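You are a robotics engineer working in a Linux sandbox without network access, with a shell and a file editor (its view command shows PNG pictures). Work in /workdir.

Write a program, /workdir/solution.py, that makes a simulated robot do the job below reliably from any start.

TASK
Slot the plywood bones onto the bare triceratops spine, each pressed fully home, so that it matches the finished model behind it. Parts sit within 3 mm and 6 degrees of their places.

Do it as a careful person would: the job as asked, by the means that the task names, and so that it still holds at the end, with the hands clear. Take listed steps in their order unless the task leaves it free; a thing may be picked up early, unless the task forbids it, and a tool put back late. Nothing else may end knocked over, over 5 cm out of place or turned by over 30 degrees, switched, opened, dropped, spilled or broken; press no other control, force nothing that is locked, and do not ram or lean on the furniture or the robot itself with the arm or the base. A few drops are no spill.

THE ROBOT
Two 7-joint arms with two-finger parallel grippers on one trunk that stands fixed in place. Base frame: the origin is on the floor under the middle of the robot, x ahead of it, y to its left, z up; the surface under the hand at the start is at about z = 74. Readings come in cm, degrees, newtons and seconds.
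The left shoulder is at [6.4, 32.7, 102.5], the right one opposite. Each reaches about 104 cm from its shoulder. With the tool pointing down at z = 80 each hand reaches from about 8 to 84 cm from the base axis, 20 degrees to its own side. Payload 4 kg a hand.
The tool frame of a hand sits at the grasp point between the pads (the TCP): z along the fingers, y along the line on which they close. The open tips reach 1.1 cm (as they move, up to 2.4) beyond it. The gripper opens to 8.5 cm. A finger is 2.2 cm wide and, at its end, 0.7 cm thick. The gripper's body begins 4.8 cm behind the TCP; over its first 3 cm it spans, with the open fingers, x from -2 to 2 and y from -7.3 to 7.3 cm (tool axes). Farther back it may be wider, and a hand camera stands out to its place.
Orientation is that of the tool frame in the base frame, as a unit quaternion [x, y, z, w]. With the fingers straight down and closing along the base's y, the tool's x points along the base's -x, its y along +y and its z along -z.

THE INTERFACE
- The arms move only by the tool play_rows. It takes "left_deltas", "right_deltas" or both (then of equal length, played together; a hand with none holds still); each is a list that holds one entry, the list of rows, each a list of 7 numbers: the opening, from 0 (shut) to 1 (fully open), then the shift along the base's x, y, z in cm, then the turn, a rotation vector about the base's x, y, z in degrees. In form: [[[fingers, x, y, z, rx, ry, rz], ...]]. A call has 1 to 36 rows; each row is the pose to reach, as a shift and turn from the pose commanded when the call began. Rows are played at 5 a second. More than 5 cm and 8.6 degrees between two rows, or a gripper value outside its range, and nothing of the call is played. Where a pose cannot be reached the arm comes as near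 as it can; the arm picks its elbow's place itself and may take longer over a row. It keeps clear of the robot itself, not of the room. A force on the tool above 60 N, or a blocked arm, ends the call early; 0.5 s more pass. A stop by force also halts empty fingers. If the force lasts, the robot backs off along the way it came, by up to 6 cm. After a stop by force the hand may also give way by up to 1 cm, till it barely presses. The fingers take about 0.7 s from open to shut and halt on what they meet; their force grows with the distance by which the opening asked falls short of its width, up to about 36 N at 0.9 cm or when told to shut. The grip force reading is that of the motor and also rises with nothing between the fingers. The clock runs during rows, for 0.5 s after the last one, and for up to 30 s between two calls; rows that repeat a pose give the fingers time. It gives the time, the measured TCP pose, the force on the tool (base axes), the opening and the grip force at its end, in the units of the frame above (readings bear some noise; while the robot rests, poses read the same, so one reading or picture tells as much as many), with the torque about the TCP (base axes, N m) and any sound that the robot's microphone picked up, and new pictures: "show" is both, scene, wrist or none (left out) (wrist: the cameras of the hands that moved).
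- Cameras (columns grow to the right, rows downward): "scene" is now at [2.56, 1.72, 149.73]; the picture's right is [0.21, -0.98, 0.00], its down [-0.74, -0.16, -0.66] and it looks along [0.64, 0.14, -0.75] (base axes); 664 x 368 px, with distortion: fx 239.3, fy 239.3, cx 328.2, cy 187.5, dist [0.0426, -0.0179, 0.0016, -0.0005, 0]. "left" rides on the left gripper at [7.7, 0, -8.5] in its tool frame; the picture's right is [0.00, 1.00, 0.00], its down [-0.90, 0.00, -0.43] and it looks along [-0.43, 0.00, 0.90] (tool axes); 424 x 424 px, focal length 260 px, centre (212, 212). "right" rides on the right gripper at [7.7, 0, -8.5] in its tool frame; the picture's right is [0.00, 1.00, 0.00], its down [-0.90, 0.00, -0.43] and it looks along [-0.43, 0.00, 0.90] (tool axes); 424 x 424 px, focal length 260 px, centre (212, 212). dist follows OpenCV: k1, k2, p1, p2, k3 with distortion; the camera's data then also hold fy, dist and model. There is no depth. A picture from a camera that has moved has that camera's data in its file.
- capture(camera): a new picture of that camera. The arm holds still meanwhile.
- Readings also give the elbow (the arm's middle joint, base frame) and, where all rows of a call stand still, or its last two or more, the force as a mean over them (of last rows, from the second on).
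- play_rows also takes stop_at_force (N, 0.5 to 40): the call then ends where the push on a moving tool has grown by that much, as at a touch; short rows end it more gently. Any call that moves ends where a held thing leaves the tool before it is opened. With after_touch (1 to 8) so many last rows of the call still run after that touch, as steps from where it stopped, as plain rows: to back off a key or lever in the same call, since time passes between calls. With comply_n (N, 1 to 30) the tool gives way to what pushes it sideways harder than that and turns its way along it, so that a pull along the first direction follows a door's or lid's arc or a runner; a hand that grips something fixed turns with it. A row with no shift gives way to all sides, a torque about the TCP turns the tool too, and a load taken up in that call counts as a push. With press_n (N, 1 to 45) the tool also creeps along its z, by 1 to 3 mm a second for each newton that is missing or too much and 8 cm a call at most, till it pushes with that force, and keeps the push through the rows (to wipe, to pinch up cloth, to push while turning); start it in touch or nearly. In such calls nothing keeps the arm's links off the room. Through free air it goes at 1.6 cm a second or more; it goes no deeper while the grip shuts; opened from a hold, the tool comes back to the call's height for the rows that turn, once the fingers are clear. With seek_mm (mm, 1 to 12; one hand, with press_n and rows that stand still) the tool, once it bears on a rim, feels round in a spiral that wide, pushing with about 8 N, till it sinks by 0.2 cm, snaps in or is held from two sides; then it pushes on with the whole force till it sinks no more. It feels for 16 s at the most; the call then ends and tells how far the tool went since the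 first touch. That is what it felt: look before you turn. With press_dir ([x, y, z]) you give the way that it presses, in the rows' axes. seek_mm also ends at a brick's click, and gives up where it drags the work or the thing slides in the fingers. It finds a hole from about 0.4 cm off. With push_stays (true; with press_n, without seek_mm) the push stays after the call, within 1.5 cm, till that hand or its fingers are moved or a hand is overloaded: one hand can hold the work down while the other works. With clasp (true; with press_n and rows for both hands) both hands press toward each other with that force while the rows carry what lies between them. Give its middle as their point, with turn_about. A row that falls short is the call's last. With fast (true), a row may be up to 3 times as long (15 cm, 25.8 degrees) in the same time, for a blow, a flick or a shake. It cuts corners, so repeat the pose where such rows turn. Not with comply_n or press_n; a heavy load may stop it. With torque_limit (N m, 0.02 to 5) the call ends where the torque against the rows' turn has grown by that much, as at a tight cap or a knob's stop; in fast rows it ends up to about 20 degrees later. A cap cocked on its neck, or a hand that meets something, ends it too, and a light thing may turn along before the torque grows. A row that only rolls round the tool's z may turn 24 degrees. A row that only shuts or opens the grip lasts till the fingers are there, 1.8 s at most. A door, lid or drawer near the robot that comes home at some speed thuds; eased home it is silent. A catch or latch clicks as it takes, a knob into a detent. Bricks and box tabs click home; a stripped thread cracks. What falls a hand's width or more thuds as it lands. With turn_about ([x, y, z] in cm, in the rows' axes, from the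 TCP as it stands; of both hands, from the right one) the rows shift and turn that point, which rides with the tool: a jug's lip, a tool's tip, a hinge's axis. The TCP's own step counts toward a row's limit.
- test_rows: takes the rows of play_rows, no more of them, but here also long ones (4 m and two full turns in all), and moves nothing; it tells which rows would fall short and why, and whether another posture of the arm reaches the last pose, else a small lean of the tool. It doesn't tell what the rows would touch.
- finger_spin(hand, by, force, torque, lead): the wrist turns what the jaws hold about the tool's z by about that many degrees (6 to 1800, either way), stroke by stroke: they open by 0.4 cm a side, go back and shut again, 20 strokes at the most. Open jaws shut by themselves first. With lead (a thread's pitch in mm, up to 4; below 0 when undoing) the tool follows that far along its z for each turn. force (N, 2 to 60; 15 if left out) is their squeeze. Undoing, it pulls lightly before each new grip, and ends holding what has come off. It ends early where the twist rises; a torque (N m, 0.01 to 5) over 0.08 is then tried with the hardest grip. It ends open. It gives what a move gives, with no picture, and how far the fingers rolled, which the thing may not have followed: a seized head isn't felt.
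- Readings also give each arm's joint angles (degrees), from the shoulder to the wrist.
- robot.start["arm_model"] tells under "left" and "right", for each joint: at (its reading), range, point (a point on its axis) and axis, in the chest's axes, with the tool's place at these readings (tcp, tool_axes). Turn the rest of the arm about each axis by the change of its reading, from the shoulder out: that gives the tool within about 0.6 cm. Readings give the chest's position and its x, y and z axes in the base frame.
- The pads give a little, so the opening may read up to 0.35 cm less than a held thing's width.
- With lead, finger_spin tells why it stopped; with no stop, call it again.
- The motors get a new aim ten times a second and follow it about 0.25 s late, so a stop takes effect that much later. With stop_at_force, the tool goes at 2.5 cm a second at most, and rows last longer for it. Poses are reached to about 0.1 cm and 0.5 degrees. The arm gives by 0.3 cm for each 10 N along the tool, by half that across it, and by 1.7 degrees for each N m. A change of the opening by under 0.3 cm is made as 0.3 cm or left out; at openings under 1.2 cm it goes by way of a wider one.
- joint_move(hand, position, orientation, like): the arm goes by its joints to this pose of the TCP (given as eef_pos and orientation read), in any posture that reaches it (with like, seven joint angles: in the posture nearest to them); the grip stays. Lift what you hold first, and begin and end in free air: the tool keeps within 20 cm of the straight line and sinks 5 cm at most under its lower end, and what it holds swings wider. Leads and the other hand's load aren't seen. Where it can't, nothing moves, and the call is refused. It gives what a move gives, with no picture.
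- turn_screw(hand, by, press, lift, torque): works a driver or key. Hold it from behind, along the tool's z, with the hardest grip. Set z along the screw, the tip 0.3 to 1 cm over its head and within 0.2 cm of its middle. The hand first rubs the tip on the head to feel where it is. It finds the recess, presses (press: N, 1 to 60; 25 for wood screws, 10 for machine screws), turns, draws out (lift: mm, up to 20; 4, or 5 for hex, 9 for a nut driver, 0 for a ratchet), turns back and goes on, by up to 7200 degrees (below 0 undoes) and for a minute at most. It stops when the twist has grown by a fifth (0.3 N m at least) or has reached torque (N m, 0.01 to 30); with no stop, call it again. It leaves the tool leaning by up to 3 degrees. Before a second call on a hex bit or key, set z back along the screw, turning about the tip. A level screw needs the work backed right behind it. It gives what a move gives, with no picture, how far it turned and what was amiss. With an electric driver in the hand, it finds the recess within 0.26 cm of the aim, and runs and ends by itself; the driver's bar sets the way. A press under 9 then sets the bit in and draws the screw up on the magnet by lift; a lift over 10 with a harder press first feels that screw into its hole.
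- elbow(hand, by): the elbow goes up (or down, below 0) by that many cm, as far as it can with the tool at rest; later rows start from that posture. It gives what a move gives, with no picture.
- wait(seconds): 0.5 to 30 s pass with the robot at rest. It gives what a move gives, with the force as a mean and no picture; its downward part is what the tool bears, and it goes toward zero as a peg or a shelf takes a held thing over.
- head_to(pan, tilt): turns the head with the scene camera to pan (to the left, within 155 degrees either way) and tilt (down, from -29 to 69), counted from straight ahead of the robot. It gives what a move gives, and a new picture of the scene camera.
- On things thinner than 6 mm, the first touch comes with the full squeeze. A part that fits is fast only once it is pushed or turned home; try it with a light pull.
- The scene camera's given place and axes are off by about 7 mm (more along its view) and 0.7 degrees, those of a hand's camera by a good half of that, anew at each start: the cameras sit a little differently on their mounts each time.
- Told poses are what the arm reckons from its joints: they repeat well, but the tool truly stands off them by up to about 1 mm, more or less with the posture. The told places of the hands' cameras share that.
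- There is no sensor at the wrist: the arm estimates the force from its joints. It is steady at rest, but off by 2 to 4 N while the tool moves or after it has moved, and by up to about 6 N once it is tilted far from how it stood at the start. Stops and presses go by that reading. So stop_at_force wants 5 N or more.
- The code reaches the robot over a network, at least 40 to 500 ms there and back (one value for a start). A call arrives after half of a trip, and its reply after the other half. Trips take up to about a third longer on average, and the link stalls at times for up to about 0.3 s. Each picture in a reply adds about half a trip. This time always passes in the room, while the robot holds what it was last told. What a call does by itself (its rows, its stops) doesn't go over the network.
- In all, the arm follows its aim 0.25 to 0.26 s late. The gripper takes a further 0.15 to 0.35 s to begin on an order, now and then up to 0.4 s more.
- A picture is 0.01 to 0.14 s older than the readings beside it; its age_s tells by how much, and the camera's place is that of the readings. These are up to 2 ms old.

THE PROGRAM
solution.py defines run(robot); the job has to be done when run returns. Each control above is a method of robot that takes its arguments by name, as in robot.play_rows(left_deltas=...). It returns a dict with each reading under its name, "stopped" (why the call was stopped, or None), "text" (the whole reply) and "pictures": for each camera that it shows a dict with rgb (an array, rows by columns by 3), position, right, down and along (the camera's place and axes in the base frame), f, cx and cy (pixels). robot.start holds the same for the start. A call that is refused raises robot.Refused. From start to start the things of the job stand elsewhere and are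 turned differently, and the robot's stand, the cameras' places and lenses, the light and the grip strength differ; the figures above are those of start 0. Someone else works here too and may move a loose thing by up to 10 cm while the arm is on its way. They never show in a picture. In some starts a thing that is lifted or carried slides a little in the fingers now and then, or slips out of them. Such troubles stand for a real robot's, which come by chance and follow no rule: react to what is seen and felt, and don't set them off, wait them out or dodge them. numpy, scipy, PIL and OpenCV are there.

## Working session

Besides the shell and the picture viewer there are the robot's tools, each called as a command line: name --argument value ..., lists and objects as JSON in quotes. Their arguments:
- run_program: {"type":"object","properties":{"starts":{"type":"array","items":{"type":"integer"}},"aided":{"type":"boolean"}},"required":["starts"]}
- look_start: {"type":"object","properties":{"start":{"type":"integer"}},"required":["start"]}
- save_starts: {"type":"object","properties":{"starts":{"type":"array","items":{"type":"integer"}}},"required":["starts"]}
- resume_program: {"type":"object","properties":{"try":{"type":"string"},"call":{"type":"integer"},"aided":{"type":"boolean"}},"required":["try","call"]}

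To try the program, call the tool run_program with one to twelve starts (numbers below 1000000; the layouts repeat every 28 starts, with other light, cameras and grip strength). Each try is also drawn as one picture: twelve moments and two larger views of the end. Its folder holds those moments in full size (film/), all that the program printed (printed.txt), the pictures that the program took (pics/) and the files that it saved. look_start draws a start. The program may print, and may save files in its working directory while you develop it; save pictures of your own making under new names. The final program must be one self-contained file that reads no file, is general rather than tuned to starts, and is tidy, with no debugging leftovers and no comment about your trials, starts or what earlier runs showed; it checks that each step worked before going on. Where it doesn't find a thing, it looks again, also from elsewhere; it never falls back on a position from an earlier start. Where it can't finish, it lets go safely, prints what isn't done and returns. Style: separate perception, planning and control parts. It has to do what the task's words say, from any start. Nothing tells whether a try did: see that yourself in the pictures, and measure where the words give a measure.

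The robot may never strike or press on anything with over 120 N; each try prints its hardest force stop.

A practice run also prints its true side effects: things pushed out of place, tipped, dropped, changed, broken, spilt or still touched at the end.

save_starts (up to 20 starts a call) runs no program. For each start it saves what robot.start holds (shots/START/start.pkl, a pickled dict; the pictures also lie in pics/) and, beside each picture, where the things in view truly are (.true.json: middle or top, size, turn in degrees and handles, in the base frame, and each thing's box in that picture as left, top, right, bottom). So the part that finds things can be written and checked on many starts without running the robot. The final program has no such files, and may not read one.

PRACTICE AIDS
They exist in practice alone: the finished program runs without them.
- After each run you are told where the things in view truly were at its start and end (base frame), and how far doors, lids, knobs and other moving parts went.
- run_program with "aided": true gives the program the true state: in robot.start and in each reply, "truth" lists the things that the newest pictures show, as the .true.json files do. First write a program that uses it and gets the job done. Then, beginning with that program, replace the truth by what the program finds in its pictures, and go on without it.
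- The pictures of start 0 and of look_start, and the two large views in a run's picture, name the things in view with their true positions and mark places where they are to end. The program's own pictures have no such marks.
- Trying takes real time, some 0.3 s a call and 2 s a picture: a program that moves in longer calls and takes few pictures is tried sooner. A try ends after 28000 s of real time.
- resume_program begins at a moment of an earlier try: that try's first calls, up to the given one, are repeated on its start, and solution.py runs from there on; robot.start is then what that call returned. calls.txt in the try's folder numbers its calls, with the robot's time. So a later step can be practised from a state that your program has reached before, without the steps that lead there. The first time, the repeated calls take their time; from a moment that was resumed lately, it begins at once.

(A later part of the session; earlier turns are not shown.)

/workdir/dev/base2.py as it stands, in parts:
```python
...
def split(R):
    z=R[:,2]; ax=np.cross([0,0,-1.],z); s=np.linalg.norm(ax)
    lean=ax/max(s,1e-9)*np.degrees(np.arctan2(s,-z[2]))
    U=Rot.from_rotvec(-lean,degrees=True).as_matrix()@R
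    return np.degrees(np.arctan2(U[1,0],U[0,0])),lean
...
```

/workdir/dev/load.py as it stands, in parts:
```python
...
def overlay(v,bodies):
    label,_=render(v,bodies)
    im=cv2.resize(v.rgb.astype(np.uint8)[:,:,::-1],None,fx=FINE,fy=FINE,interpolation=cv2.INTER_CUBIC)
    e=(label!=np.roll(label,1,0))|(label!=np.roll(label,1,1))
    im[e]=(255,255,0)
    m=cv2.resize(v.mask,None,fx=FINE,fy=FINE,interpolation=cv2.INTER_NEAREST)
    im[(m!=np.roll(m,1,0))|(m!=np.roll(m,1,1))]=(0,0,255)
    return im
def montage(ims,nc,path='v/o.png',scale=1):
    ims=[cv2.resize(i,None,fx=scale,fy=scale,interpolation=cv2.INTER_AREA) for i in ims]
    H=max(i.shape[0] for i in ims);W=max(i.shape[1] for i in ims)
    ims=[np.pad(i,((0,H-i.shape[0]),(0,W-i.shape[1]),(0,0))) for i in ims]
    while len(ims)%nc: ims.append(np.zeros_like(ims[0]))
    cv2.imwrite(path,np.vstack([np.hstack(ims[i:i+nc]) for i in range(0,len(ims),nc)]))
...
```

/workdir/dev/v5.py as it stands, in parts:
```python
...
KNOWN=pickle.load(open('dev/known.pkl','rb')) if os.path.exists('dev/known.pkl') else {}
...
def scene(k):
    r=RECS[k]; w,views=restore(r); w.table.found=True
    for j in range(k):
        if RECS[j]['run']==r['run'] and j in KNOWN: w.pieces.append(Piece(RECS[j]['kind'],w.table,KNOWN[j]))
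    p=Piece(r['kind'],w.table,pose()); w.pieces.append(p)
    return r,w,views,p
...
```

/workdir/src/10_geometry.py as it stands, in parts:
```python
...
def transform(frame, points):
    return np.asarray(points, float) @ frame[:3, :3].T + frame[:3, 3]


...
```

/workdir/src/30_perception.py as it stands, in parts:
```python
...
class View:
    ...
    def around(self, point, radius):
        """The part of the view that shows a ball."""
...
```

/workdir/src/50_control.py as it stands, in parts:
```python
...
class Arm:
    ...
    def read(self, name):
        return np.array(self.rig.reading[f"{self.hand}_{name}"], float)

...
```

```bash
cd /workdir && cat src/60_job* dev/debug.py dev/build.py dev/d1.py dev/drops.py dev/v8.py dev/load.py
```

```text
# ======================================================================================
# The job
# ======================================================================================

CUBE = np.array(list(itertools.product((-1, 1), repeat=3)))


class Job:
    def __init__(self, robot):
        self.rig, self.world = Rig(robot), World()
        self.arms = [Arm(self.rig, hand) for hand in HANDS]

    def partner(self, arm):
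        return self.arms[1 - self.arms.index(arm)]

    # ---- getting about

    def travel(self, arm, goal):
        """Takes a hand over everything to a pose, or to the ceiling over it."""
        other = self.partner(arm)
        legs = route(self.world, arm, arm.aim, goal)
        if arm_gap(arm.model, legs, other.model.spheres(other.aim)) < ARM_CLEARANCE and not self.world.on(other):
            other.follow(route(self.world, other, other.aim, other.model.park))
        if legs and not arm.follow(legs, 3.0 if self.world.on(arm) else 4.5):
            raise Trouble(f"the {arm.hand} arm did not get to its goal")

    def park(self, arm):
        self.travel(arm, arm.model.park)

    def straighten(self, arm):
        """Parks an arm in the posture that the plans count on."""
        if not arm.unwind(arm.model.park, PARK_POSTURE):
            self.park(arm)
            arm.unwind(arm.model.park, PARK_POSTURE)

    # ---- looking

    def look(self, arm):
        view, other = View(arm.picture(), arm.mount), self.partner(arm)
        own = hand_shape(arm.gap)
        view.hide(transform(arm.link.pose, own.corners[:own.seen_by_own_camera]), 4 if arm.calibrated else 14)
        view.hide(transform(other.link.pose, hand_shape(other.gap).corners), 3)
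        centres, radii = other.model.spheres(other.link.pose)
        view.hide(centres[:13, None] + 0.8 * radii[:13, None, None] * CUBE, 0)
        return view

    def overview(self):
        """Finds the boards that are not known, with the head camera."""
        for pan, tilt in ((0, 50), (15, 42), (-15, 42)):
            picture = self.rig.call("head_to", pan=pan, tilt=tilt)["pictures"]["scene"]
            survey(self.world, View(picture, Link()))
            if all(board.found for board in self.world.boards):
                return
        raise Trouble("not found: " + ", ".join(board.name for board in self.world.boards if not board.found))

    def visit(self, arm, board, preference, distances=(30, 35, 40)):
        """Looks at a board from a viewpoint of that kind and measures it. Returns the view, or None."""
        arm.gap = FULL_GAP
        target = board.link.pose[:3, 3] + UP * (3 if board in self.world.holders else 7)
        tool = vantage(self.world, arm, target, distances, preference)
        if tool is None:
            return None
        self.travel(arm, tool)
        view = self.look(arm)
        return view if locate(self.world, board, view, ARM_PLAY if arm.calibrated else MOUNT_PLAY) else None

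    def find(self, arm, board):
        """Looks for a board from several sides, and then over the whole table."""
        for attempt in range(3):
            for roll in (-60, 60):
                if self.visit(arm, board, from_above(arm.model, roll), (34, 40)):
                    return
            for each in self.arms:
                if not self.world.on(each):
                    self.park(each)
            board.found = False
            board.not_at.append(board.link.pose)
            self.overview()
        raise Trouble(f"the {board.name} is not to be seen")

    def prepare(self, arm):
        """Measures how a hand's camera sits on its mount."""
        spine = self.world.spine
        holder = min(self.world.holders, key=lambda board: np.linalg.norm(board.link.pose[:3, 3] - arm.model.shoulder))
        for attempt in range(3):
            sightings = []
            for board, roll in ((holder, -70), (holder, 70), (spine, 20), (spine, None)):
                preference = facing(spine.link.pose[:3, 1], 40) if roll is None else from_above(arm.model, roll)
                view = self.visit(arm, board, preference)
                if view:
                    sightings.append((view, board))
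                elif roll is not None:
                    self.find(arm, board)
            if len(sightings) >= 3 and calibrate(self.world, arm.mount, sightings):
                arm.calibrated = True
                return
        raise Trouble(f"the {arm.hand} camera's pictures do not agree")

    def read_model(self):
        """The order of the ribs on the finished model, from tail to head."""
        model, totals = self.world.model, {}
        for arm, elevation in itertools.product(self.arms[::-1], (24, 36)):
            view = self.visit(arm, model, facing(model.link.pose[:3, 1], elevation), (30, 36, 42, 50))
            if view:
                for ribs, evidence in rib_evidence(self.world, view).items():
                    totals[ribs] = totals.get(ribs, 0) + evidence
                best, second = sorted(totals, key=totals.get)[:-3:-1]
                self.world.dress_model(best)
                if totals[best] - totals[second] > 12:
                    return best
        if not totals:
            raise Trouble("the finished model is not to be seen")
        return best

    # ---- taking hold

    def sight(self, arm, board, tool):
        """Looks at a board from over a pose of the tool. Tells whether it still stands where it was."""
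        was, arm.gap = board.link.pose, FULL_GAP
        self.travel(arm, shifted(tool, UP * 12))
        if not locate(self.world, board, self.look(arm), ARM_PLAY):
            self.find(arm, board)
        distance, angle = separation(was, board.link.pose)
        return distance < 1 and angle < 4

    def pinch(self, arm, tool):
        """Comes down from above and shuts the fingers there. Tells whether they hold plywood."""
        arm.grip(PICK_GAP)
        if arm.feel(descent(self.world, arm, tool)):
            arm.grip(0)
            if arm.holding:
                return True
            arm.grip(PICK_GAP)
        self.withdraw(arm)
        return False

    def withdraw(self, arm):
        """Rises straight, and then on to the ceiling."""
        clear = shifted(arm.aim, UP * LOW_HOVER)
        arm.follow(arm.line(clear) + route(self.world, arm, clear, clear), 2.0)

    def slide(self, board, goal, arm, handle):
        """Slides a board along the table, by something that stands on it."""
        if self.sight(arm, board, board.link.pose @ handle) and self.pinch(arm, board.link.pose @ handle):
            arm.feel(arm.line(shifted(goal @ handle, UP * 0.1)), 25)
            arm.relax()
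            arm.grip(PICK_GAP)
            board.link.pose, origin = arm.tool @ inverse(handle), board.origin
            self.withdraw(arm)
            self.sight(arm, board, arm.aim @ pose((0, 0, 9)))
            board.origin = origin

    def make_room(self, steps):
        """Slides boards a little nearer where the steps ahead are out of easy reach."""
        for attempt in range(3):
            slide = plan_slide(self.world, self.arms, steps)
            if slide is None:
                return
            self.slide(*slide)

    def take(self, steps):
        """Takes the piece for the first of the steps from its holder."""
        kind, seat = steps[0]
        for attempt in range(6):
            plan = plan_step(self.world, self.arms, kind, seat)
            if plan is None or plan.cost > 2 * AWKWARD:
                self.make_room(steps)
                plan = plan_step(self.world, self.arms, kind, seat)
            if plan is None:
                raise Trouble(f"the {kind} is out of reach")
            arm, piece = plan.arm, plan.piece
            if self.sight(arm, piece.carrier, piece.pose @ plan.grasp) and self.pinch(arm, piece.pose @ plan.grasp):
                piece.put(arm, inverse(plan.grasp))
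                piece.seat = plan.seat
                arm.follow(arm.line(shifted(arm.aim, UP * (HOLDER_DEPTH + 0.4))), 0.8)
                return arm, piece
        raise Trouble(f"the {kind} could not be taken")

    # ---- putting it on the spine

    def home(self, piece):
        """The tool's pose when the piece that it holds is home."""
        seat = piece.seat
        if piece.kind in CARRIERS:
            bone = next(bone for bone in self.world.on(self.world.spine) if bone.kind == CARRIERS[piece.kind][0])
            seat = bone.link.pose @ inverse(bone.seat) @ seat
        return self.world.spine.link.pose @ seat @ inverse(piece.link.pose)

    def watch(self, arm, piece):
        """Brings the other hand to where it sees the held piece over its place."""
        other, home = self.partner(arm), self.home(piece)
        seated = home @ piece.link.pose
        target = transform(seated, slot_end(piece.kind)) + UP * 2.5
        obstacles = [arm.model.spheres(tool) for tool in (arm.aim, home)]
        other.gap = FULL_GAP
        for preference, distances in ((facing(seated[:3, 1], 28), (26, 31, 36)), (anywhere, (30, 38, 46))):
            tool = vantage(self.world, other, target, distances, preference, obstacles)
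            if tool is not None:
                return self.travel(other, tool)
        raise Trouble("no view of the place")

    def measure(self, arm, piece):
        """Measures the held piece and the spine."""
        if not arm.holding:
            raise Trouble(f"the {piece.kind} slipped out")
        own, other = self.look(arm), self.look(self.partner(arm))
        if not gauge(self.world, piece, own, other):
            found = any(locate(self.world, self.world.spine, view, ARM_PLAY) for view in (other, own))
            if not found or not gauge(self.world, piece, own, other):
                raise Trouble(f"the {piece.kind} and its place are not both to be seen")

    def hover(self, arm, piece):
        """Lowers a held piece to just over its slot."""
        aside = np.zeros(3)
        if piece.kind in CARRIERS:
            aside = -0.6 * np.sign(SLOT_ENDS[piece.kind][0]) * self.world.spine.link.pose[:3, 0]
        for attempt in range(4):
            was = self.home(piece)
            self.travel(arm, shifted(was, aside))
            self.watch(arm, piece)
            self.measure(arm, piece)
            if separation(was, self.home(piece))[0] < 2:
                break
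        if not arm.feel(descent(self.world, arm, shifted(self.home(piece), aside + UP * LOW_HOVER))):
            raise Trouble(f"the {piece.kind} met something on its way down")

    def insert(self, arm, piece):
        """Feeds a hovering piece into its slot and presses it home."""
        for attempt in range(4):
            for look in range(3):
                was = self.home(piece)
                self.measure(arm, piece)
                if separation(was, self.home(piece))[0] < 0.35:
                    break
                arm.feel(arm.line(shifted(self.home(piece), UP * LOW_HOVER)))
            home, idle = self.home(piece), arm.read("contact_force")
            arm.follow(descent(self.world, arm, home), 0.3, stop_at_force=TOUCH)
            if arm.tool[2, 3] - home[2, 3] < 0.5:
                snapped = "snap" in self.rig.reading["text"] or arm.press(idle)
                arm.relax()
                return snapped
            arm.follow(arm.line(shifted(arm.tool, UP * (home[2, 3] + LOW_HOVER - arm.tool[2, 3]))), 0.8)
        raise Trouble(f"the {piece.kind} does not go into its slot")

    def release(self, arm, piece):
        arm.grip(RELEASE_GAP)
        piece.put(self.world.spine, piece.seat)
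        self.withdraw(arm)

    def is_home(self, arm, piece):
        if not gauge_seated(self.world, piece, self.look(arm)):
            return False
        distance, angle = separation(piece.link.pose, piece.seat)
        return distance < 0.2 and angle < 4

    def assemble(self, steps):
        arm, piece = self.take(steps)
        self.hover(arm, piece)
        self.insert(arm, piece)
        self.release(arm, piece)
        if not self.is_home(self.partner(arm), piece):
            raise Trouble(f"the {piece.kind} is not home")

    def run(self):
        for arm in self.arms:
            self.straighten(arm)
        self.overview()
        for arm in self.arms:
            self.prepare(arm)
        steps = seats(self.read_model())
        self.make_room(steps)
        for index in range(len(steps)):
            try:
                self.assemble(steps[index:])
            except Trouble as trouble:
                print("Not done:", trouble)
                if any(self.world.on(arm) for arm in self.arms):
                    return
        for arm in self.arms:
            self.park(arm)


def run(robot):
    Job(robot).run()


# ---------------------------------------------------------------- development logging
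import pickle as _pickle, time as _time, traceback as _tb
np.set_printoptions(suppress=True, linewidth=220, precision=2)
_LOG = []
_STATE = {"depth": 0, "truth": {}, "n": 0, "job": None}


def _say(*a):
    line = "  " * _STATE["depth"] + " ".join(str(x) for x in a)
    if _STATE.get("replay"):
        print(line, flush=True)
    else:
        with open("trace.txt", "a") as f:
            f.write(line + "\n")


def _name(x):
    for k in ("hand", "kind", "name"):
        if isinstance(getattr(x, k, None), str):
            return getattr(x, k)
    if isinstance(x, np.ndarray) and x.shape == (4, 4):
        return str(x[:3, 3].round(1))
    return x if isinstance(x, (str, int, float, bool, type(None))) else ""


def _wrap(owner, name, after=None):
    get = owner.__getitem__ if isinstance(owner, dict) else lambda n: getattr(owner, n)
    try:
        f = get(name)
    except (KeyError, AttributeError):
        return

    def g(*a, **k):
        _say(">", name, *[_name(x) for x in a])
        _STATE["depth"] += 1
        t = _time.process_time()
        try:
            r = f(*a, **k)
            if after:
                after(r, *a)
            if isinstance(r, (bool, np.bool_)) or _time.process_time() - t > 3:
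                _say("=", _name(r), f"cpu {_time.process_time() - t:.1f}")
            return r
        except Trouble as e:
            _say("TROUBLE", e)
            raise
        finally:
            _STATE["depth"] -= 1
    if isinstance(owner, dict):
        owner[name] = g
    else:
        setattr(owner, name, g)


_call = Rig.call


def _logged_call(self, name, **k):
    try:
        r = _call(self, name, **k)
    except self.robot.Refused as e:
        _LOG.append((name, k, "refused " + str(e)))
        _say("REFUSED", name, e)
        raise
    _LOG.append((name, k, r))
    _STATE["n"] += 1
    for t in r.get("truth") or []:
        _STATE["truth"].setdefault(t["name"], []).append(t)
    _STATE["now"] = r.get("truth") or _STATE.get("now")
    heard = [l for l in r["text"].split("\n") if "heard" in l]
    if name in ("play_rows", "joint_move", "wait"):
        hands = [h for h in HANDS if h + "_deltas" in k or k.get("hand") == h]
        for h in hands:
            n = len(k.get(h + "_deltas", [[]])[0])
            _say(f"#{_STATE['n']} t{r['t']:.0f} {h[0]} {n}r", np.array(r[h + "_eef_pos"]), "F", np.array(r[h + "_contact_force"]), "gap", r[h + "_finger_gap"],
                 np.round(r[h + "_joint angles"]).astype(int).tolist(), "STOP " + str(r["stopped"]) if r["stopped"] else "", *heard)
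    else:
        _say(f"#{_STATE['n']} {name}", k if name != "test_rows" else r["text"], *heard)
    return r


Rig.call = _logged_call
_best_fit = best_fit


def best_fit(scenes, freedom, guesses, rate, reaches=WIDE_STEPS):
    ratings = []

    def rated(found):
        ratings.append(rate(found))
        return ratings[-1]
    r = _best_fit(scenes, freedom, guesses, rated, reaches)
    _say("fit", np.round(ratings, 2), "slack", *[deviation(np.eye(4), v.slack.pose) for v, _ in scenes if v.slack in freedom])
    _STATE["scenes"] = scenes
    if _STATE.get("hook"):
        _STATE["hook"](scenes, ratings)
    return r


def _board(b):
    p = b.link.pose
    c = transform(p, (-0.575, 0, 0)) if b.name in ("spine", "finished model") else p[:3, 3]
    true = [t for t in _STATE.get("now") or [] if t["name"].endswith(b.name)]
    extra = ("ERR", c[:2] - true[0]["centre"][:2], round(wrapped(bearing(p[:, 0]) - true[0]["yaw"]), 1)) if true else ()
    _say(b.name, c, round(bearing(p[:, 0]), 1), *extra)


def _after_gauge(r, world, piece, own, other):
    _board(world.spine)
    job = _STATE["job"]
    _say("grip", deviation(_STATE["grip"], piece.link.pose), "mounted", *[deviation(b.seat, b.link.pose)[3:].round(1) for b in world.on(world.spine)[:2]])
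    _say("piece off seat", deviation(job.home(piece) @ piece.link.pose @ pose(slot_end(piece.kind)), piece.pose @ pose(slot_end(piece.kind))))


def _after_pick(r, job, steps):
    arm, piece = r
    grasp = inverse(piece.link.pose)
    _say("took", piece.kind, arm.hand)
    _STATE["grip"] = piece.link.pose.copy()
    _say("tilt", round(np.degrees(np.arccos(-grasp[2, 2]))), "tool in piece", grasp[:3, 3], "pad", round(pad_area(piece.plate, grasp), 1))


_G = globals()
_wrap(_G, "locate", lambda r, w, b, *a: _board(b))
_wrap(_G, "survey", lambda r, w, v: [_board(b) for b in w.boards])
_wrap(_G, "calibrate", lambda r, w, m, s: (_say("mount", deviation(np.eye(4), m.pose)), [_board(b) for b in {b for _, b in s}]))
_wrap(_G, "rib_evidence", lambda r, *a: _say({"".join(x[0] for x in k): round(v) for k, v in r.items()}))
_wrap(_G, "gauge", _after_gauge)
_wrap(_G, "gauge_seated", lambda r, w, p, v: _say("seated", deviation(p.seat, p.link.pose)))
_wrap(Job, "take", _after_pick)
for _n in [n for n in vars(Job) if not n.startswith("_") and n not in ("take", "measure", "run", "partner", "home", "look", "travel")]:
    _wrap(Job, _n)
_wrap(Arm, "press")
_wrap(_G, "plan_slide", lambda r, *a: r and _say(r[0].name, r[1][:3, 3] - r[0].link.pose[:3, 3], deviation(r[0].link.pose, r[1])[5], r[2].hand, r[3][:3, 3]))


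def run(robot):
    job = _STATE["job"] = Job(robot)
    _STATE["now"] = robot.start.get("truth")
    try:
        job.run()
    except Exception:
        _say(_tb.format_exc()); print(_tb.format_exc()[-300:])
    finally:
        print("CPU", round(_time.process_time()), "calls", _STATE["n"], "t", job.rig.reading["t"])
        if not _STATE.get("replay"):
            _pickle.dump((robot.start, _LOG), open("log.pkl", "wb"))
import glob,sys
parts=[open(f).read().strip('\n') for f in sorted(glob.glob('/workdir/src/*.py'))]
s='\n\n\n'.join(parts)+'\n'
if 'final' not in sys.argv:
    s+=open('/workdir/dev/debug.py').read()
    for f in sys.argv[1:]: s+='\n'+open(f).read()
open('/workdir/solution.py','w').write(s)
compile(s,'solution.py','exec'); print(len(s.split('\n')),'lines')
# practice only: lets pieces go on the way, to gather pictures of loose pieces
_DROPS = []


def _snapshot(job):
    w = job.world
    return dict(boards={b.name: b.link.pose.copy() for b in w.boards}, table=w.table_top,
                pieces=[(p.kind, getattr(p.carrier, "name", None) or p.carrier.hand, p.link.pose.copy()) for p in w.pieces])


def _gather(job, arm, piece, last, natural):
    w = job.world
    w.pieces.remove(piece)
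    rec = dict(kind=piece.kind, last=last, hand=arm.hand, views=[], natural=natural)
    arm.gap = FULL_GAP
    job.withdraw(arm)

    def shoot(a, target, pref, dist):
        a.gap = FULL_GAP
        tool = vantage(w, a, target, dist, pref)
        if tool is None:
            return False
        job.travel(a, tool)
        v = job.look(a)
        rec["views"].append(dict(picture=job.rig.reading["pictures"][a.hand], mount=a.mount.pose.copy(), mask=v.mask.copy(), hand=a.hand,
                                 truth=job.rig.reading.get("truth")))
        return True
    job.park(job.partner(arm))
    target = np.r_[last[:2, 3], 75]
    shoot(arm, target, along(-UP), (42, 36))
    known = [transform(p.pose, p.plate.middle) for p in w.pieces if p.kind == piece.kind] + _STATE.setdefault("loose", {}).get(piece.kind, [])
    cands = [t for t in rec["views"][0]["truth"] if t["name"].endswith(piece.kind)
             and all(np.linalg.norm(k - t["centre"]) > 1.0 for k in known)] if rec["views"] else []
    if cands:
        rec["true"] = min(cands, key=lambda t: np.linalg.norm(target - t["centre"]))
        target = np.array(rec["true"]["centre"], float)
        _STATE["loose"].setdefault(piece.kind, []).append(target)
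    _say("LOOSE", piece.kind, "from", last[:3, 3], rec.get("true"))
    head = arm.model.heading(target)
    for az in (0, -75, 75, 150, -150):
        d = turn(UP * (head + az)) @ (np.cos(np.radians(55)), 0, -np.sin(np.radians(55)))
        if len(rec["views"]) < 5:
            shoot(arm, target, along(d), (27, 31))
    rec["world"] = _snapshot(job)
    _DROPS.append(rec)
    _pickle.dump(_DROPS, open("drops.pkl", "wb"))


def _run(self):
    rng = np.random.default_rng(int(abs(self.rig.reading["left_eef_pos"][0] * 1000 + self.rig.reading["right_eef_pos"][1] * 100)))
    for arm in self.arms:
        self.straighten(arm)
    self.overview()
    for arm in self.arms:
        self.prepare(arm)
    steps = seats(self.read_model())
    self.make_room(steps)
    for index in range(len(steps)):
        kind = steps[index][0]
        arm = piece = None
        try:
            arm, piece = self.take(steps[index:])
            no_carrier = kind in CARRIERS and not any(b.kind == CARRIERS[kind][0] for b in self.world.on(self.world.spine))
            if no_carrier or rng.random() < (0.3 if index < 2 else 0.5):
                goal = self.world.spine.link.pose @ piece.seat @ inverse(piece.link.pose)
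                self.park(self.partner(arm))
                poses = []
                for leg in route(self.world, arm, arm.aim, goal):
                    poses += thinned(poses[-1] if poses else arm.aim, leg, 3.0) + leg[-1:]
                poses += poses[-1:] * 3
                cut = int(rng.integers(1, len(poses) - 2))
                poses = poses[:cut + 3][:36]
                rows = [np.r_[0.3 * (i >= cut), t[:3, 3] - arm.aim[:3, 3], turn_vector(t[:3, :3] @ arm.aim[:3, :3].T)].tolist() for i, t in enumerate(poses)]
                r = self.rig.call("play_rows", **{arm.hand + "_deltas": [rows]})
                arm.aim = arm.link.pose = arm.tool
                _gather(self, arm, piece, piece.pose @ pose(piece.plate.middle), bool(r["stopped"]))
            else:
                self.hover(arm, piece)
                self.insert(arm, piece)
                self.release(arm, piece)
                self.is_home(self.partner(arm), piece)
        except Trouble as trouble:
            print("Not done:", trouble)
            if arm and self.world.on(arm):
                natural = not arm.holding
                arm.aim = arm.tool
                self.withdraw(arm)
                arm.grip(3.0)
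                _gather(self, arm, piece, piece.pose @ pose(piece.plate.middle), natural)


Job.run = _run
exec(open('/workdir/dev/load.py').read())
RECS=[]
for f in sorted(glob.glob('/workdir/runs/010*/drops.pkl')):
    for r in pickle.load(open(f,'rb')): r['run']=f.split('/')[3]; RECS.append(r)
def restore(r):
    w=World(); w.dress_model(('middle rib','long rib','short rib'))
    for b in w.boards: b.origin=b.link.pose=r['world']['boards'][b.name].copy(); b.found=True
    w.table_top=r['world']['table']; names={b.name:b for b in w.boards}
    w.pieces=[Piece(k,names[c],p) for k,c,p in r['world']['pieces']]
    for p in w.pieces: p.seat=p.link.pose
    views=[]
    for v in r['views']:
        V=View(v['picture'],Link(v['mount'])); V.mask=v['mask'].copy(); views.append(V)
    return w,views
exec(open('dev/v5.py').read().split("def one")[0])
class A: pass
def setup(k):
    r,w,views,p=scene(k); p.link.pose=KNOWN[k]; w.pieces=[q for q in w.pieces if q is p or q.carrier is not w.table]
    st=pickle.load(open(f"runs/{r['run']}/log.pkl",'rb'))[0]; arms=[]
    for h in HANDS: a=A(); a.hand=h; a.model=ArmModel(st,h); arms.append(a)
    seat=[f for kk,f in seats(('middle rib','long rib','short rib')) if kk==p.kind and not any(np.allclose(q.link.pose[:3,3],f[:3,3],atol=1) for q in w.on(w.spine))][0]
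    return r,w,views,p,arms,seat
def desc(g): return f"{'face' if g.width==PLY else 'edge'} w{g.width:.1f} wk{g.weakness:.1f}"
def one(k):
    cv2.setNumThreads(1)
    r,w,views,p,arms,seat=setup(k); t=time.time()
    P=plan_pickup(w,arms,p,seat,[]); out=f"{k:2d} {r['kind']:13s} {time.time()-t:3.0f}s "
    im=np.zeros((250,250,3),np.uint8)
    v=views[min(1,len(views)-1)].around(transform(p.pose,p.plate.middle),10); im=overlay(v,[p])
    if P is None: return out+f"NONE exit {Clutter(w,p).exits()[0][0]:.1f}",cv2.resize(im,(250,250))
    out+=f"{P.arm.hand[0]} {P.cost:.1f} {desc(P.grasp)} lean {np.degrees(np.arccos(-P.tool[2,2])):.0f} in {np.linalg.norm(P.entry):.0f} out {P.leave.round(0)}"
    R=Relay(w,arms,p,seat); a,g=P.arm,P.grasp
    for i in range(3):
        c,n,f=R.plan(a,g)
        if n is None: out+=f" seat {c:.1f}"; break
        a,g=arms[1-arms.index(a)],n; out+=f" > {desc(g)}"
    for c in hand_shape(P.grasp.gap).corners[:2]:
        cv2.polylines(im,[cv2.convexHull(((v.project(transform(P.tool,c))+.5)*3).astype(np.int32))],True,(255,0,255),2)
    im=cv2.resize(im,(250,250),interpolation=cv2.INTER_AREA); cv2.putText(im,str(k),(5,20),0,.7,(0,255,255),2)
    return out,im
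if __name__=='__main__':
    ks=list(map(int,sys.argv[1:])) or sorted(KNOWN); ims=[]
    with Pool(2) as Q:
        for o,im in Q.imap(one,ks): print(o,flush=True); ims.append(im)
    montage(ims[:30],6)
import glob,sys,pickle,time
for f in sorted(glob.glob('/workdir/src/[0-8]*.py')):
    exec(compile(open(f).read(),f,'exec'))
np.set_printoptions(suppress=True,linewidth=200,precision=2)
def overlay(v,bodies):
    label,_=render(v,bodies)
    im=cv2.resize(v.rgb.astype(np.uint8)[:,:,::-1],None,fx=FINE,fy=FINE,interpolation=cv2.INTER_CUBIC)
    e=(label!=np.roll(label,1,0))|(label!=np.roll(label,1,1))
    im[e]=(255,255,0)
    m=cv2.resize(v.mask,None,fx=FINE,fy=FINE,interpolation=cv2.INTER_NEAREST)
    im[(m!=np.roll(m,1,0))|(m!=np.roll(m,1,1))]=(0,0,255)
    return im
def montage(ims,nc,path='v/o.png',scale=1):
    ims=[cv2.resize(i,None,fx=scale,fy=scale,interpolation=cv2.INTER_AREA) for i in ims]
    H=max(i.shape[0] for i in ims);W=max(i.shape[1] for i in ims)
    ims=[np.pad(i,((0,H-i.shape[0]),(0,W-i.shape[1]),(0,0))) for i in ims]
    while len(ims)%nc: ims.append(np.zeros_like(ims[0]))
    cv2.imwrite(path,np.vstack([np.hstack(ims[i:i+nc]) for i in range(0,len(ims),nc)]))
def eef(L,h): return pose(L[h+'_eef_pos'],Rotation.from_quat(L[h+'_orientation']).as_matrix())
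```

```bash
cd /workdir && export OMP_NUM_THREADS=1 OPENBLAS_NUM_THREADS=1 && cat dev/v5.py | head -30 && time python3 dev/v8.py
```

```text
exec(open('dev/drops.py').read())
import os
from multiprocessing import Pool
KNOWN=pickle.load(open('dev/known.pkl','rb')) if os.path.exists('dev/known.pkl') else {}
NS=eval(os.environ.get('NS','(5,)'))
def scene(k):
    r=RECS[k]; w,views=restore(r); w.table.found=True
    for j in range(k):
        if RECS[j]['run']==r['run'] and j in KNOWN: w.pieces.append(Piece(RECS[j]['kind'],w.table,KNOWN[j]))
    p=Piece(r['kind'],w.table,pose()); w.pieces.append(p)
    return r,w,views,p
def one(k):
    cv2.setNumThreads(1)
    r,w,views,p=scene(k); t=time.time(); true=np.array(r['true']['centre'])
    out=f"{k:2d} {r['kind']:13s}"
    for n in NS:
        u=locate_stray(w,p,views[:n],r['last'][:3,3],[w.spine.link.pose@f for kk,f in seats(('middle rib','long rib','short rib')) if kk==p.kind and not any(np.allclose(q.link.pose[:3,3],f[:3,3],atol=1) for q in w.on(w.spine))][:1]); g=p.link.pose
        out+=f" | {u:.2f} {np.linalg.norm(transform(g,p.plate.middle)-true):4.1f} {np.degrees(np.arccos(g[2,2]))-r['true']['tilt']:4.0f} {time.time()-t:2.0f}s"; t=time.time()
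    near=[v.around(true,8) for v in views]; best=(0,0,g)
    return out,best[2],[cv2.resize(overlay(v,w.bodies()),(300,300),interpolation=cv2.INTER_AREA) for v in near[:5]]
if __name__=='__main__':
    ks=list(map(int,sys.argv[1:])) or range(len(RECS)); ims=[]
    with Pool(2) as P:
        for k,(o,g,im) in zip(ks,P.imap(one,ks)):
            print(o,flush=True); ims+=im+[im[0]*0]*(5-len(im))
            if np.linalg.norm(transform(g,SHAPES[RECS[k]['kind']].middle)-RECS[k]['true']['centre'])<.6: KNOWN[k]=g
    pickle.dump(KNOWN,open('dev/known.pkl','wb'))
    montage(ims[:30],5)
 0 hip bone        2s l 7.4 edge w7.2 wk0.3 lean 3 in 3 out [0. 0. 0.] > face w0.6 wk0.0 seat 5.5
 1 hind leg        5s r 5.1 face w0.6 wk0.0 lean 3 in 2 out [0. 0. 0.] > face w0.6 wk0.0 > face w0.6 wk0.0 seat 1.7
 2 hind leg        4s r 3.0 face w0.6 wk0.2 lean 27 in 3 out [1. 0. 1.] seat 2.4
 3 middle rib      4s l 5.7 edge w5.5 wk0.2 lean 21 in 3 out [-1.  0.  1.] > face w0.6 wk0.0 seat 3.7
 4 frill           3s l 0.2 face w0.6 wk0.0 lean 1 in 2 out [0. 0. 0.] seat 0.0
 5 hip bone        3s l 2.4 edge w2.8 wk0.4 lean 28 in 2 out [0. 0. 0.] > face w0.6 wk0.0 seat 0.1
 6 hind leg        3s r 2.1 edge w4.7 wk0.3 lean 2 in 2 out [0. 1. 1.] > face w0.6 wk0.0 seat 0.1
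 7 hind leg        2s r 2.0 edge w4.6 wk0.3 lean 1 in 2 out [0. 0. 0.] > face w0.6 wk0.0 seat 0.1
 8 foreleg         9s r 3.0 edge w3.7 wk0.3 lean 1 in 3 out [0. 0. 0.] > face w0.6 wk0.0 seat 1.1
 9 middle rib      4s r 2.2 edge w5.6 wk0.2 lean 21 in 2 out [0. 0. 0.] > face w0.6 wk0.0 seat 0.2
10 long rib        6s l 3.4 face w0.6 wk0.0 lean 26 in 2 out [1. 5. 1.] > face w0.6 wk0.0 seat 0.1
11 short rib       5s l 2.2 edge w4.6 wk0.3 lean 12 in 2 out [0. 0. 0.] > face w0.6 wk0.0 seat 0.3
12 frill           3s l 2.4 edge w6.1 wk0.6 lean 10 in 3 out [0. 0. 0.] > face w0.6 wk0.0 seat 0.1
13 hip bone        2s l 1.3 face w0.6 wk0.0 lean 30 in 2 out [0. 0. 0.] seat 1.0
14 hind leg        2s r 3.5 edge w4.7 wk1.4 lean 15 in 3 out [0. 0. 0.] > face w0.6 wk0.0 seat 0.5
15 hind leg        2s r 2.4 edge w4.6 wk0.3 lean 1 in 2 out [0. 0. 0.] > face w0.6 wk0.0 seat 0.5
16 foreleg         7s r 4.4 edge w3.7 wk1.2 lean 2 in 2 out [-0. -1.  1.] > face w0.6 wk0.0 > face w0.6 wk0.0 seat 0.0
17 middle rib      4s l 2.7 face w0.6 wk0.5 lean 4 in 2 out [ 2. -0.  2.] > face w0.6 wk0.0 seat 0.4
18 long rib       13s NONE exit 0.7
19 hind leg       14s NONE exit 3.0
20 foreleg         9s r 4.5 edge w3.6 wk0.3 lean 0 in 2 out [0. 0. 0.] > face w0.6 wk0.0 seat 2.0
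21 middle rib      4s l 2.7 edge w6.1 wk0.8 lean 17 in 2 out [0. 0. 0.] > face w0.6 wk0.0 seat 0.2
22 long rib        3s l 2.8 edge w5.9 wk0.9 lean 18 in 2 out [0. 1. 1.] > face w0.6 wk0.0 seat 0.1
24 hip bone        3s l 3.6 edge w7.2 wk0.1 lean 28 in 2 out [-1.  0.  1.] > face w0.6 wk0.0 > face w0.6 wk0.0 seat 0.1
25 hind leg        7s r 7.5 edge w4.8 wk1.9 lean 19 in 2 out [ 1. -1.  1.] > face w0.6 wk0.0 > face w0.6 wk0.0 seat 1.2
26 hind leg        2s r 2.8 edge w4.7 wk0.6 lean 15 in 2 out [0. 0. 0.] > face w0.6 wk0.0 seat 0.6
27 foreleg         8s r 3.0 edge w3.6 wk0.3 lean 0 in 2 out [0. 0. 0.] > face w0.6 wk0.0 seat 1.2
28 middle rib      2s l 2.5 edge w5.3 wk0.4 lean 1 in 2 out [0. 0. 0.] > face w0.6 wk0.0 seat 0.5
29 foreleg         9s l 0.3 face w0.6 wk0.0 lean 0 in 2 out [0. 0. 0.] seat 0.0
30 frill           3s l 1.8 edge w6.0 wk0.2 lean 0 in 2 out [0. 0. 0.] > face w0.6 wk0.0 seat 0.0
31 shoulder bone   3s r 2.9 face w0.6 wk0.0 lean 39 in 2 out [0. 0. 0.] > face w0.6 wk0.0 seat 0.7
32 hind leg        8s r 3.4 edge w2.9 wk1.0 lean 15 in 2 out [3. 5. 1.] > face w0.6 wk0.0 seat 0.3
33 foreleg         5s r 4.3 edge w3.7 wk0.3 lean 1 in 2 out [0. 0. 0.] > face w0.6 wk0.0 seat 2.4
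34 middle rib      4s l 3.4 face w0.6 wk0.0 lean 48 in 5 out [0. 0. 0.] > face w0.6 wk0.0 seat 1.4
35 hip bone        2s l 0.2 face w0.6 wk0.0 lean 0 in 2 out [0. 0. 0.] seat 0.1
36 shoulder bone   3s l 0.7 face w0.6 wk0.0 lean 5 in 3 out [0. 0. 0.] seat 0.4
37 hind leg        3s r 2.4 edge w2.9 wk0.7 lean 0 in 2 out [0. 0. 0.] > face w0.6 wk0.0 seat 0.1
38 foreleg         5s r 5.0 edge w3.5 wk1.0 lean 0 in 2 out [0. 0. 0.] > face w0.6 wk0.0 > face w0.6 wk0.0 seat 0.5
39 foreleg         2s r 2.4 edge w1.7 wk0.7 lean 1 in 3 out [0. 0. 0.] > face w0.6 wk0.0 seat 0.0
40 long rib        4s l 1.2 face w0.6 wk0.0 lean 27 in 2 out [0. 0. 1.] seat 0.5
41 short rib       4s r 2.9 edge w4.6 wk0.1 lean 60 in 2 out [-1.  1.  1.] > face w0.6 wk0.0 seat 0.6
42 frill           2s l 0.4 face w0.6 wk0.0 lean 10 in 2 out [0. 0. 0.] seat 0.4
43 hip bone        3s NONE exit 0.2
44 hind leg        3s l 2.3 edge w2.9 wk0.7 lean 1 in 2 out [0. 0. 0.] > face w0.6 wk0.0 seat 0.0
45 hind leg        3s l 2.0 edge w4.6 wk0.3 lean 1 in 2 out [0. 0. 0.] > face w0.6 wk0.0 seat 0.1
46 foreleg         8s l 3.3 edge w1.7 wk0.9 lean 67 in 2 out [-0. -1.  1.] > face w0.6 wk0.0 seat 0.0
47 middle rib      9s l 4.0 edge w7.3 wk0.6 lean 14 in 2 out [1. 1. 0.] > face w0.6 wk0.0 > face w0.6 wk0.0 seat 0.2
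48 frill           6s l 6.7 edge w6.0 wk0.8 lean 37 in 2 out [0. 0. 0.] > face w0.6 wk0.0 > face w0.6 wk0.0 seat 2.4
49 hind leg        8s r 4.1 edge w2.3 wk1.8 lean 2 in 2 out [1. 0. 1.] > face w0.6 wk0.0 seat 0.2
50 hind leg        8s r 2.4 edge w2.9 wk0.7 lean 1 in 2 out [0. 0. 0.] > face w0.6 wk0.0 seat 0.2
51 foreleg         8s r 2.9 edge w3.6 wk0.2 lean 8 in 2 out [0. 0. 0.] > face w0.6 wk0.0 seat 1.1
52 middle rib      4s l 4.6 edge w7.1 wk0.7 lean 2 in 2 out [0. 0. 0.] > edge w5.3 wk0.1 > face w0.6 wk0.0 seat 0.2
53 long rib        5s l 0.3 face w0.6 wk0.0 lean 0 in 2 out [0. 0. 0.] seat 0.1
54 hip bone        3s r 4.9 edge w7.2 wk0.2 lean 7 in 2 out [0. 0. 0.] > face w0.6 wk0.0 > face w0.6 wk0.0 seat 1.1
55 hind leg        3s r 2.5 face w0.6 wk0.0 lean 28 in 2 out [-1. -0.  1.] > face w0.6 wk0.0 seat 0.4
57 foreleg         8s l 7.3 edge w3.5 wk1.3 lean 15 in 2 out [-0.  1.  1.] > face w0.6 wk0.0 seat 3.7
58 long rib        7s r 4.3 face w0.6 wk0.5 lean 20 in 3 out [0. 0. 0.] > face w0.6 wk0.0 > face w0.6 wk0.0 seat 0.5
59 frill           4s r 0.3 face w0.6 wk0.0 lean 28 in 3 out [0. 0. 0.] seat 0.0
real	3m22.663s
user	6m33.830s
sys	0m4.892s
```

```bash
cd /workdir && export OMP_NUM_THREADS=1 OPENBLAS_NUM_THREADS=1 && cat > dev/v9.py <<'E'
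exec(open('dev/v8.py').read().split("def one")[0].replace('split("def one")','split("def one")') if False else open('dev/v5.py').read().split("def one")[0])
ims=[]
for k in map(int,sys.argv[1:]):
    r,w,views,p=scene(k); p.link.pose=KNOWN[k]
    im=[cv2.resize(overlay(v.around(transform(p.pose,p.plate.middle),11),[p]),(330,330),interpolation=cv2.INTER_AREA) for v in views[1:5]]
    ims+=im+[im[0]*0]*(4-len(im))
montage(ims,4)
E
python3 dev/v9.py 18 19 43
```

```text
(no output)
```

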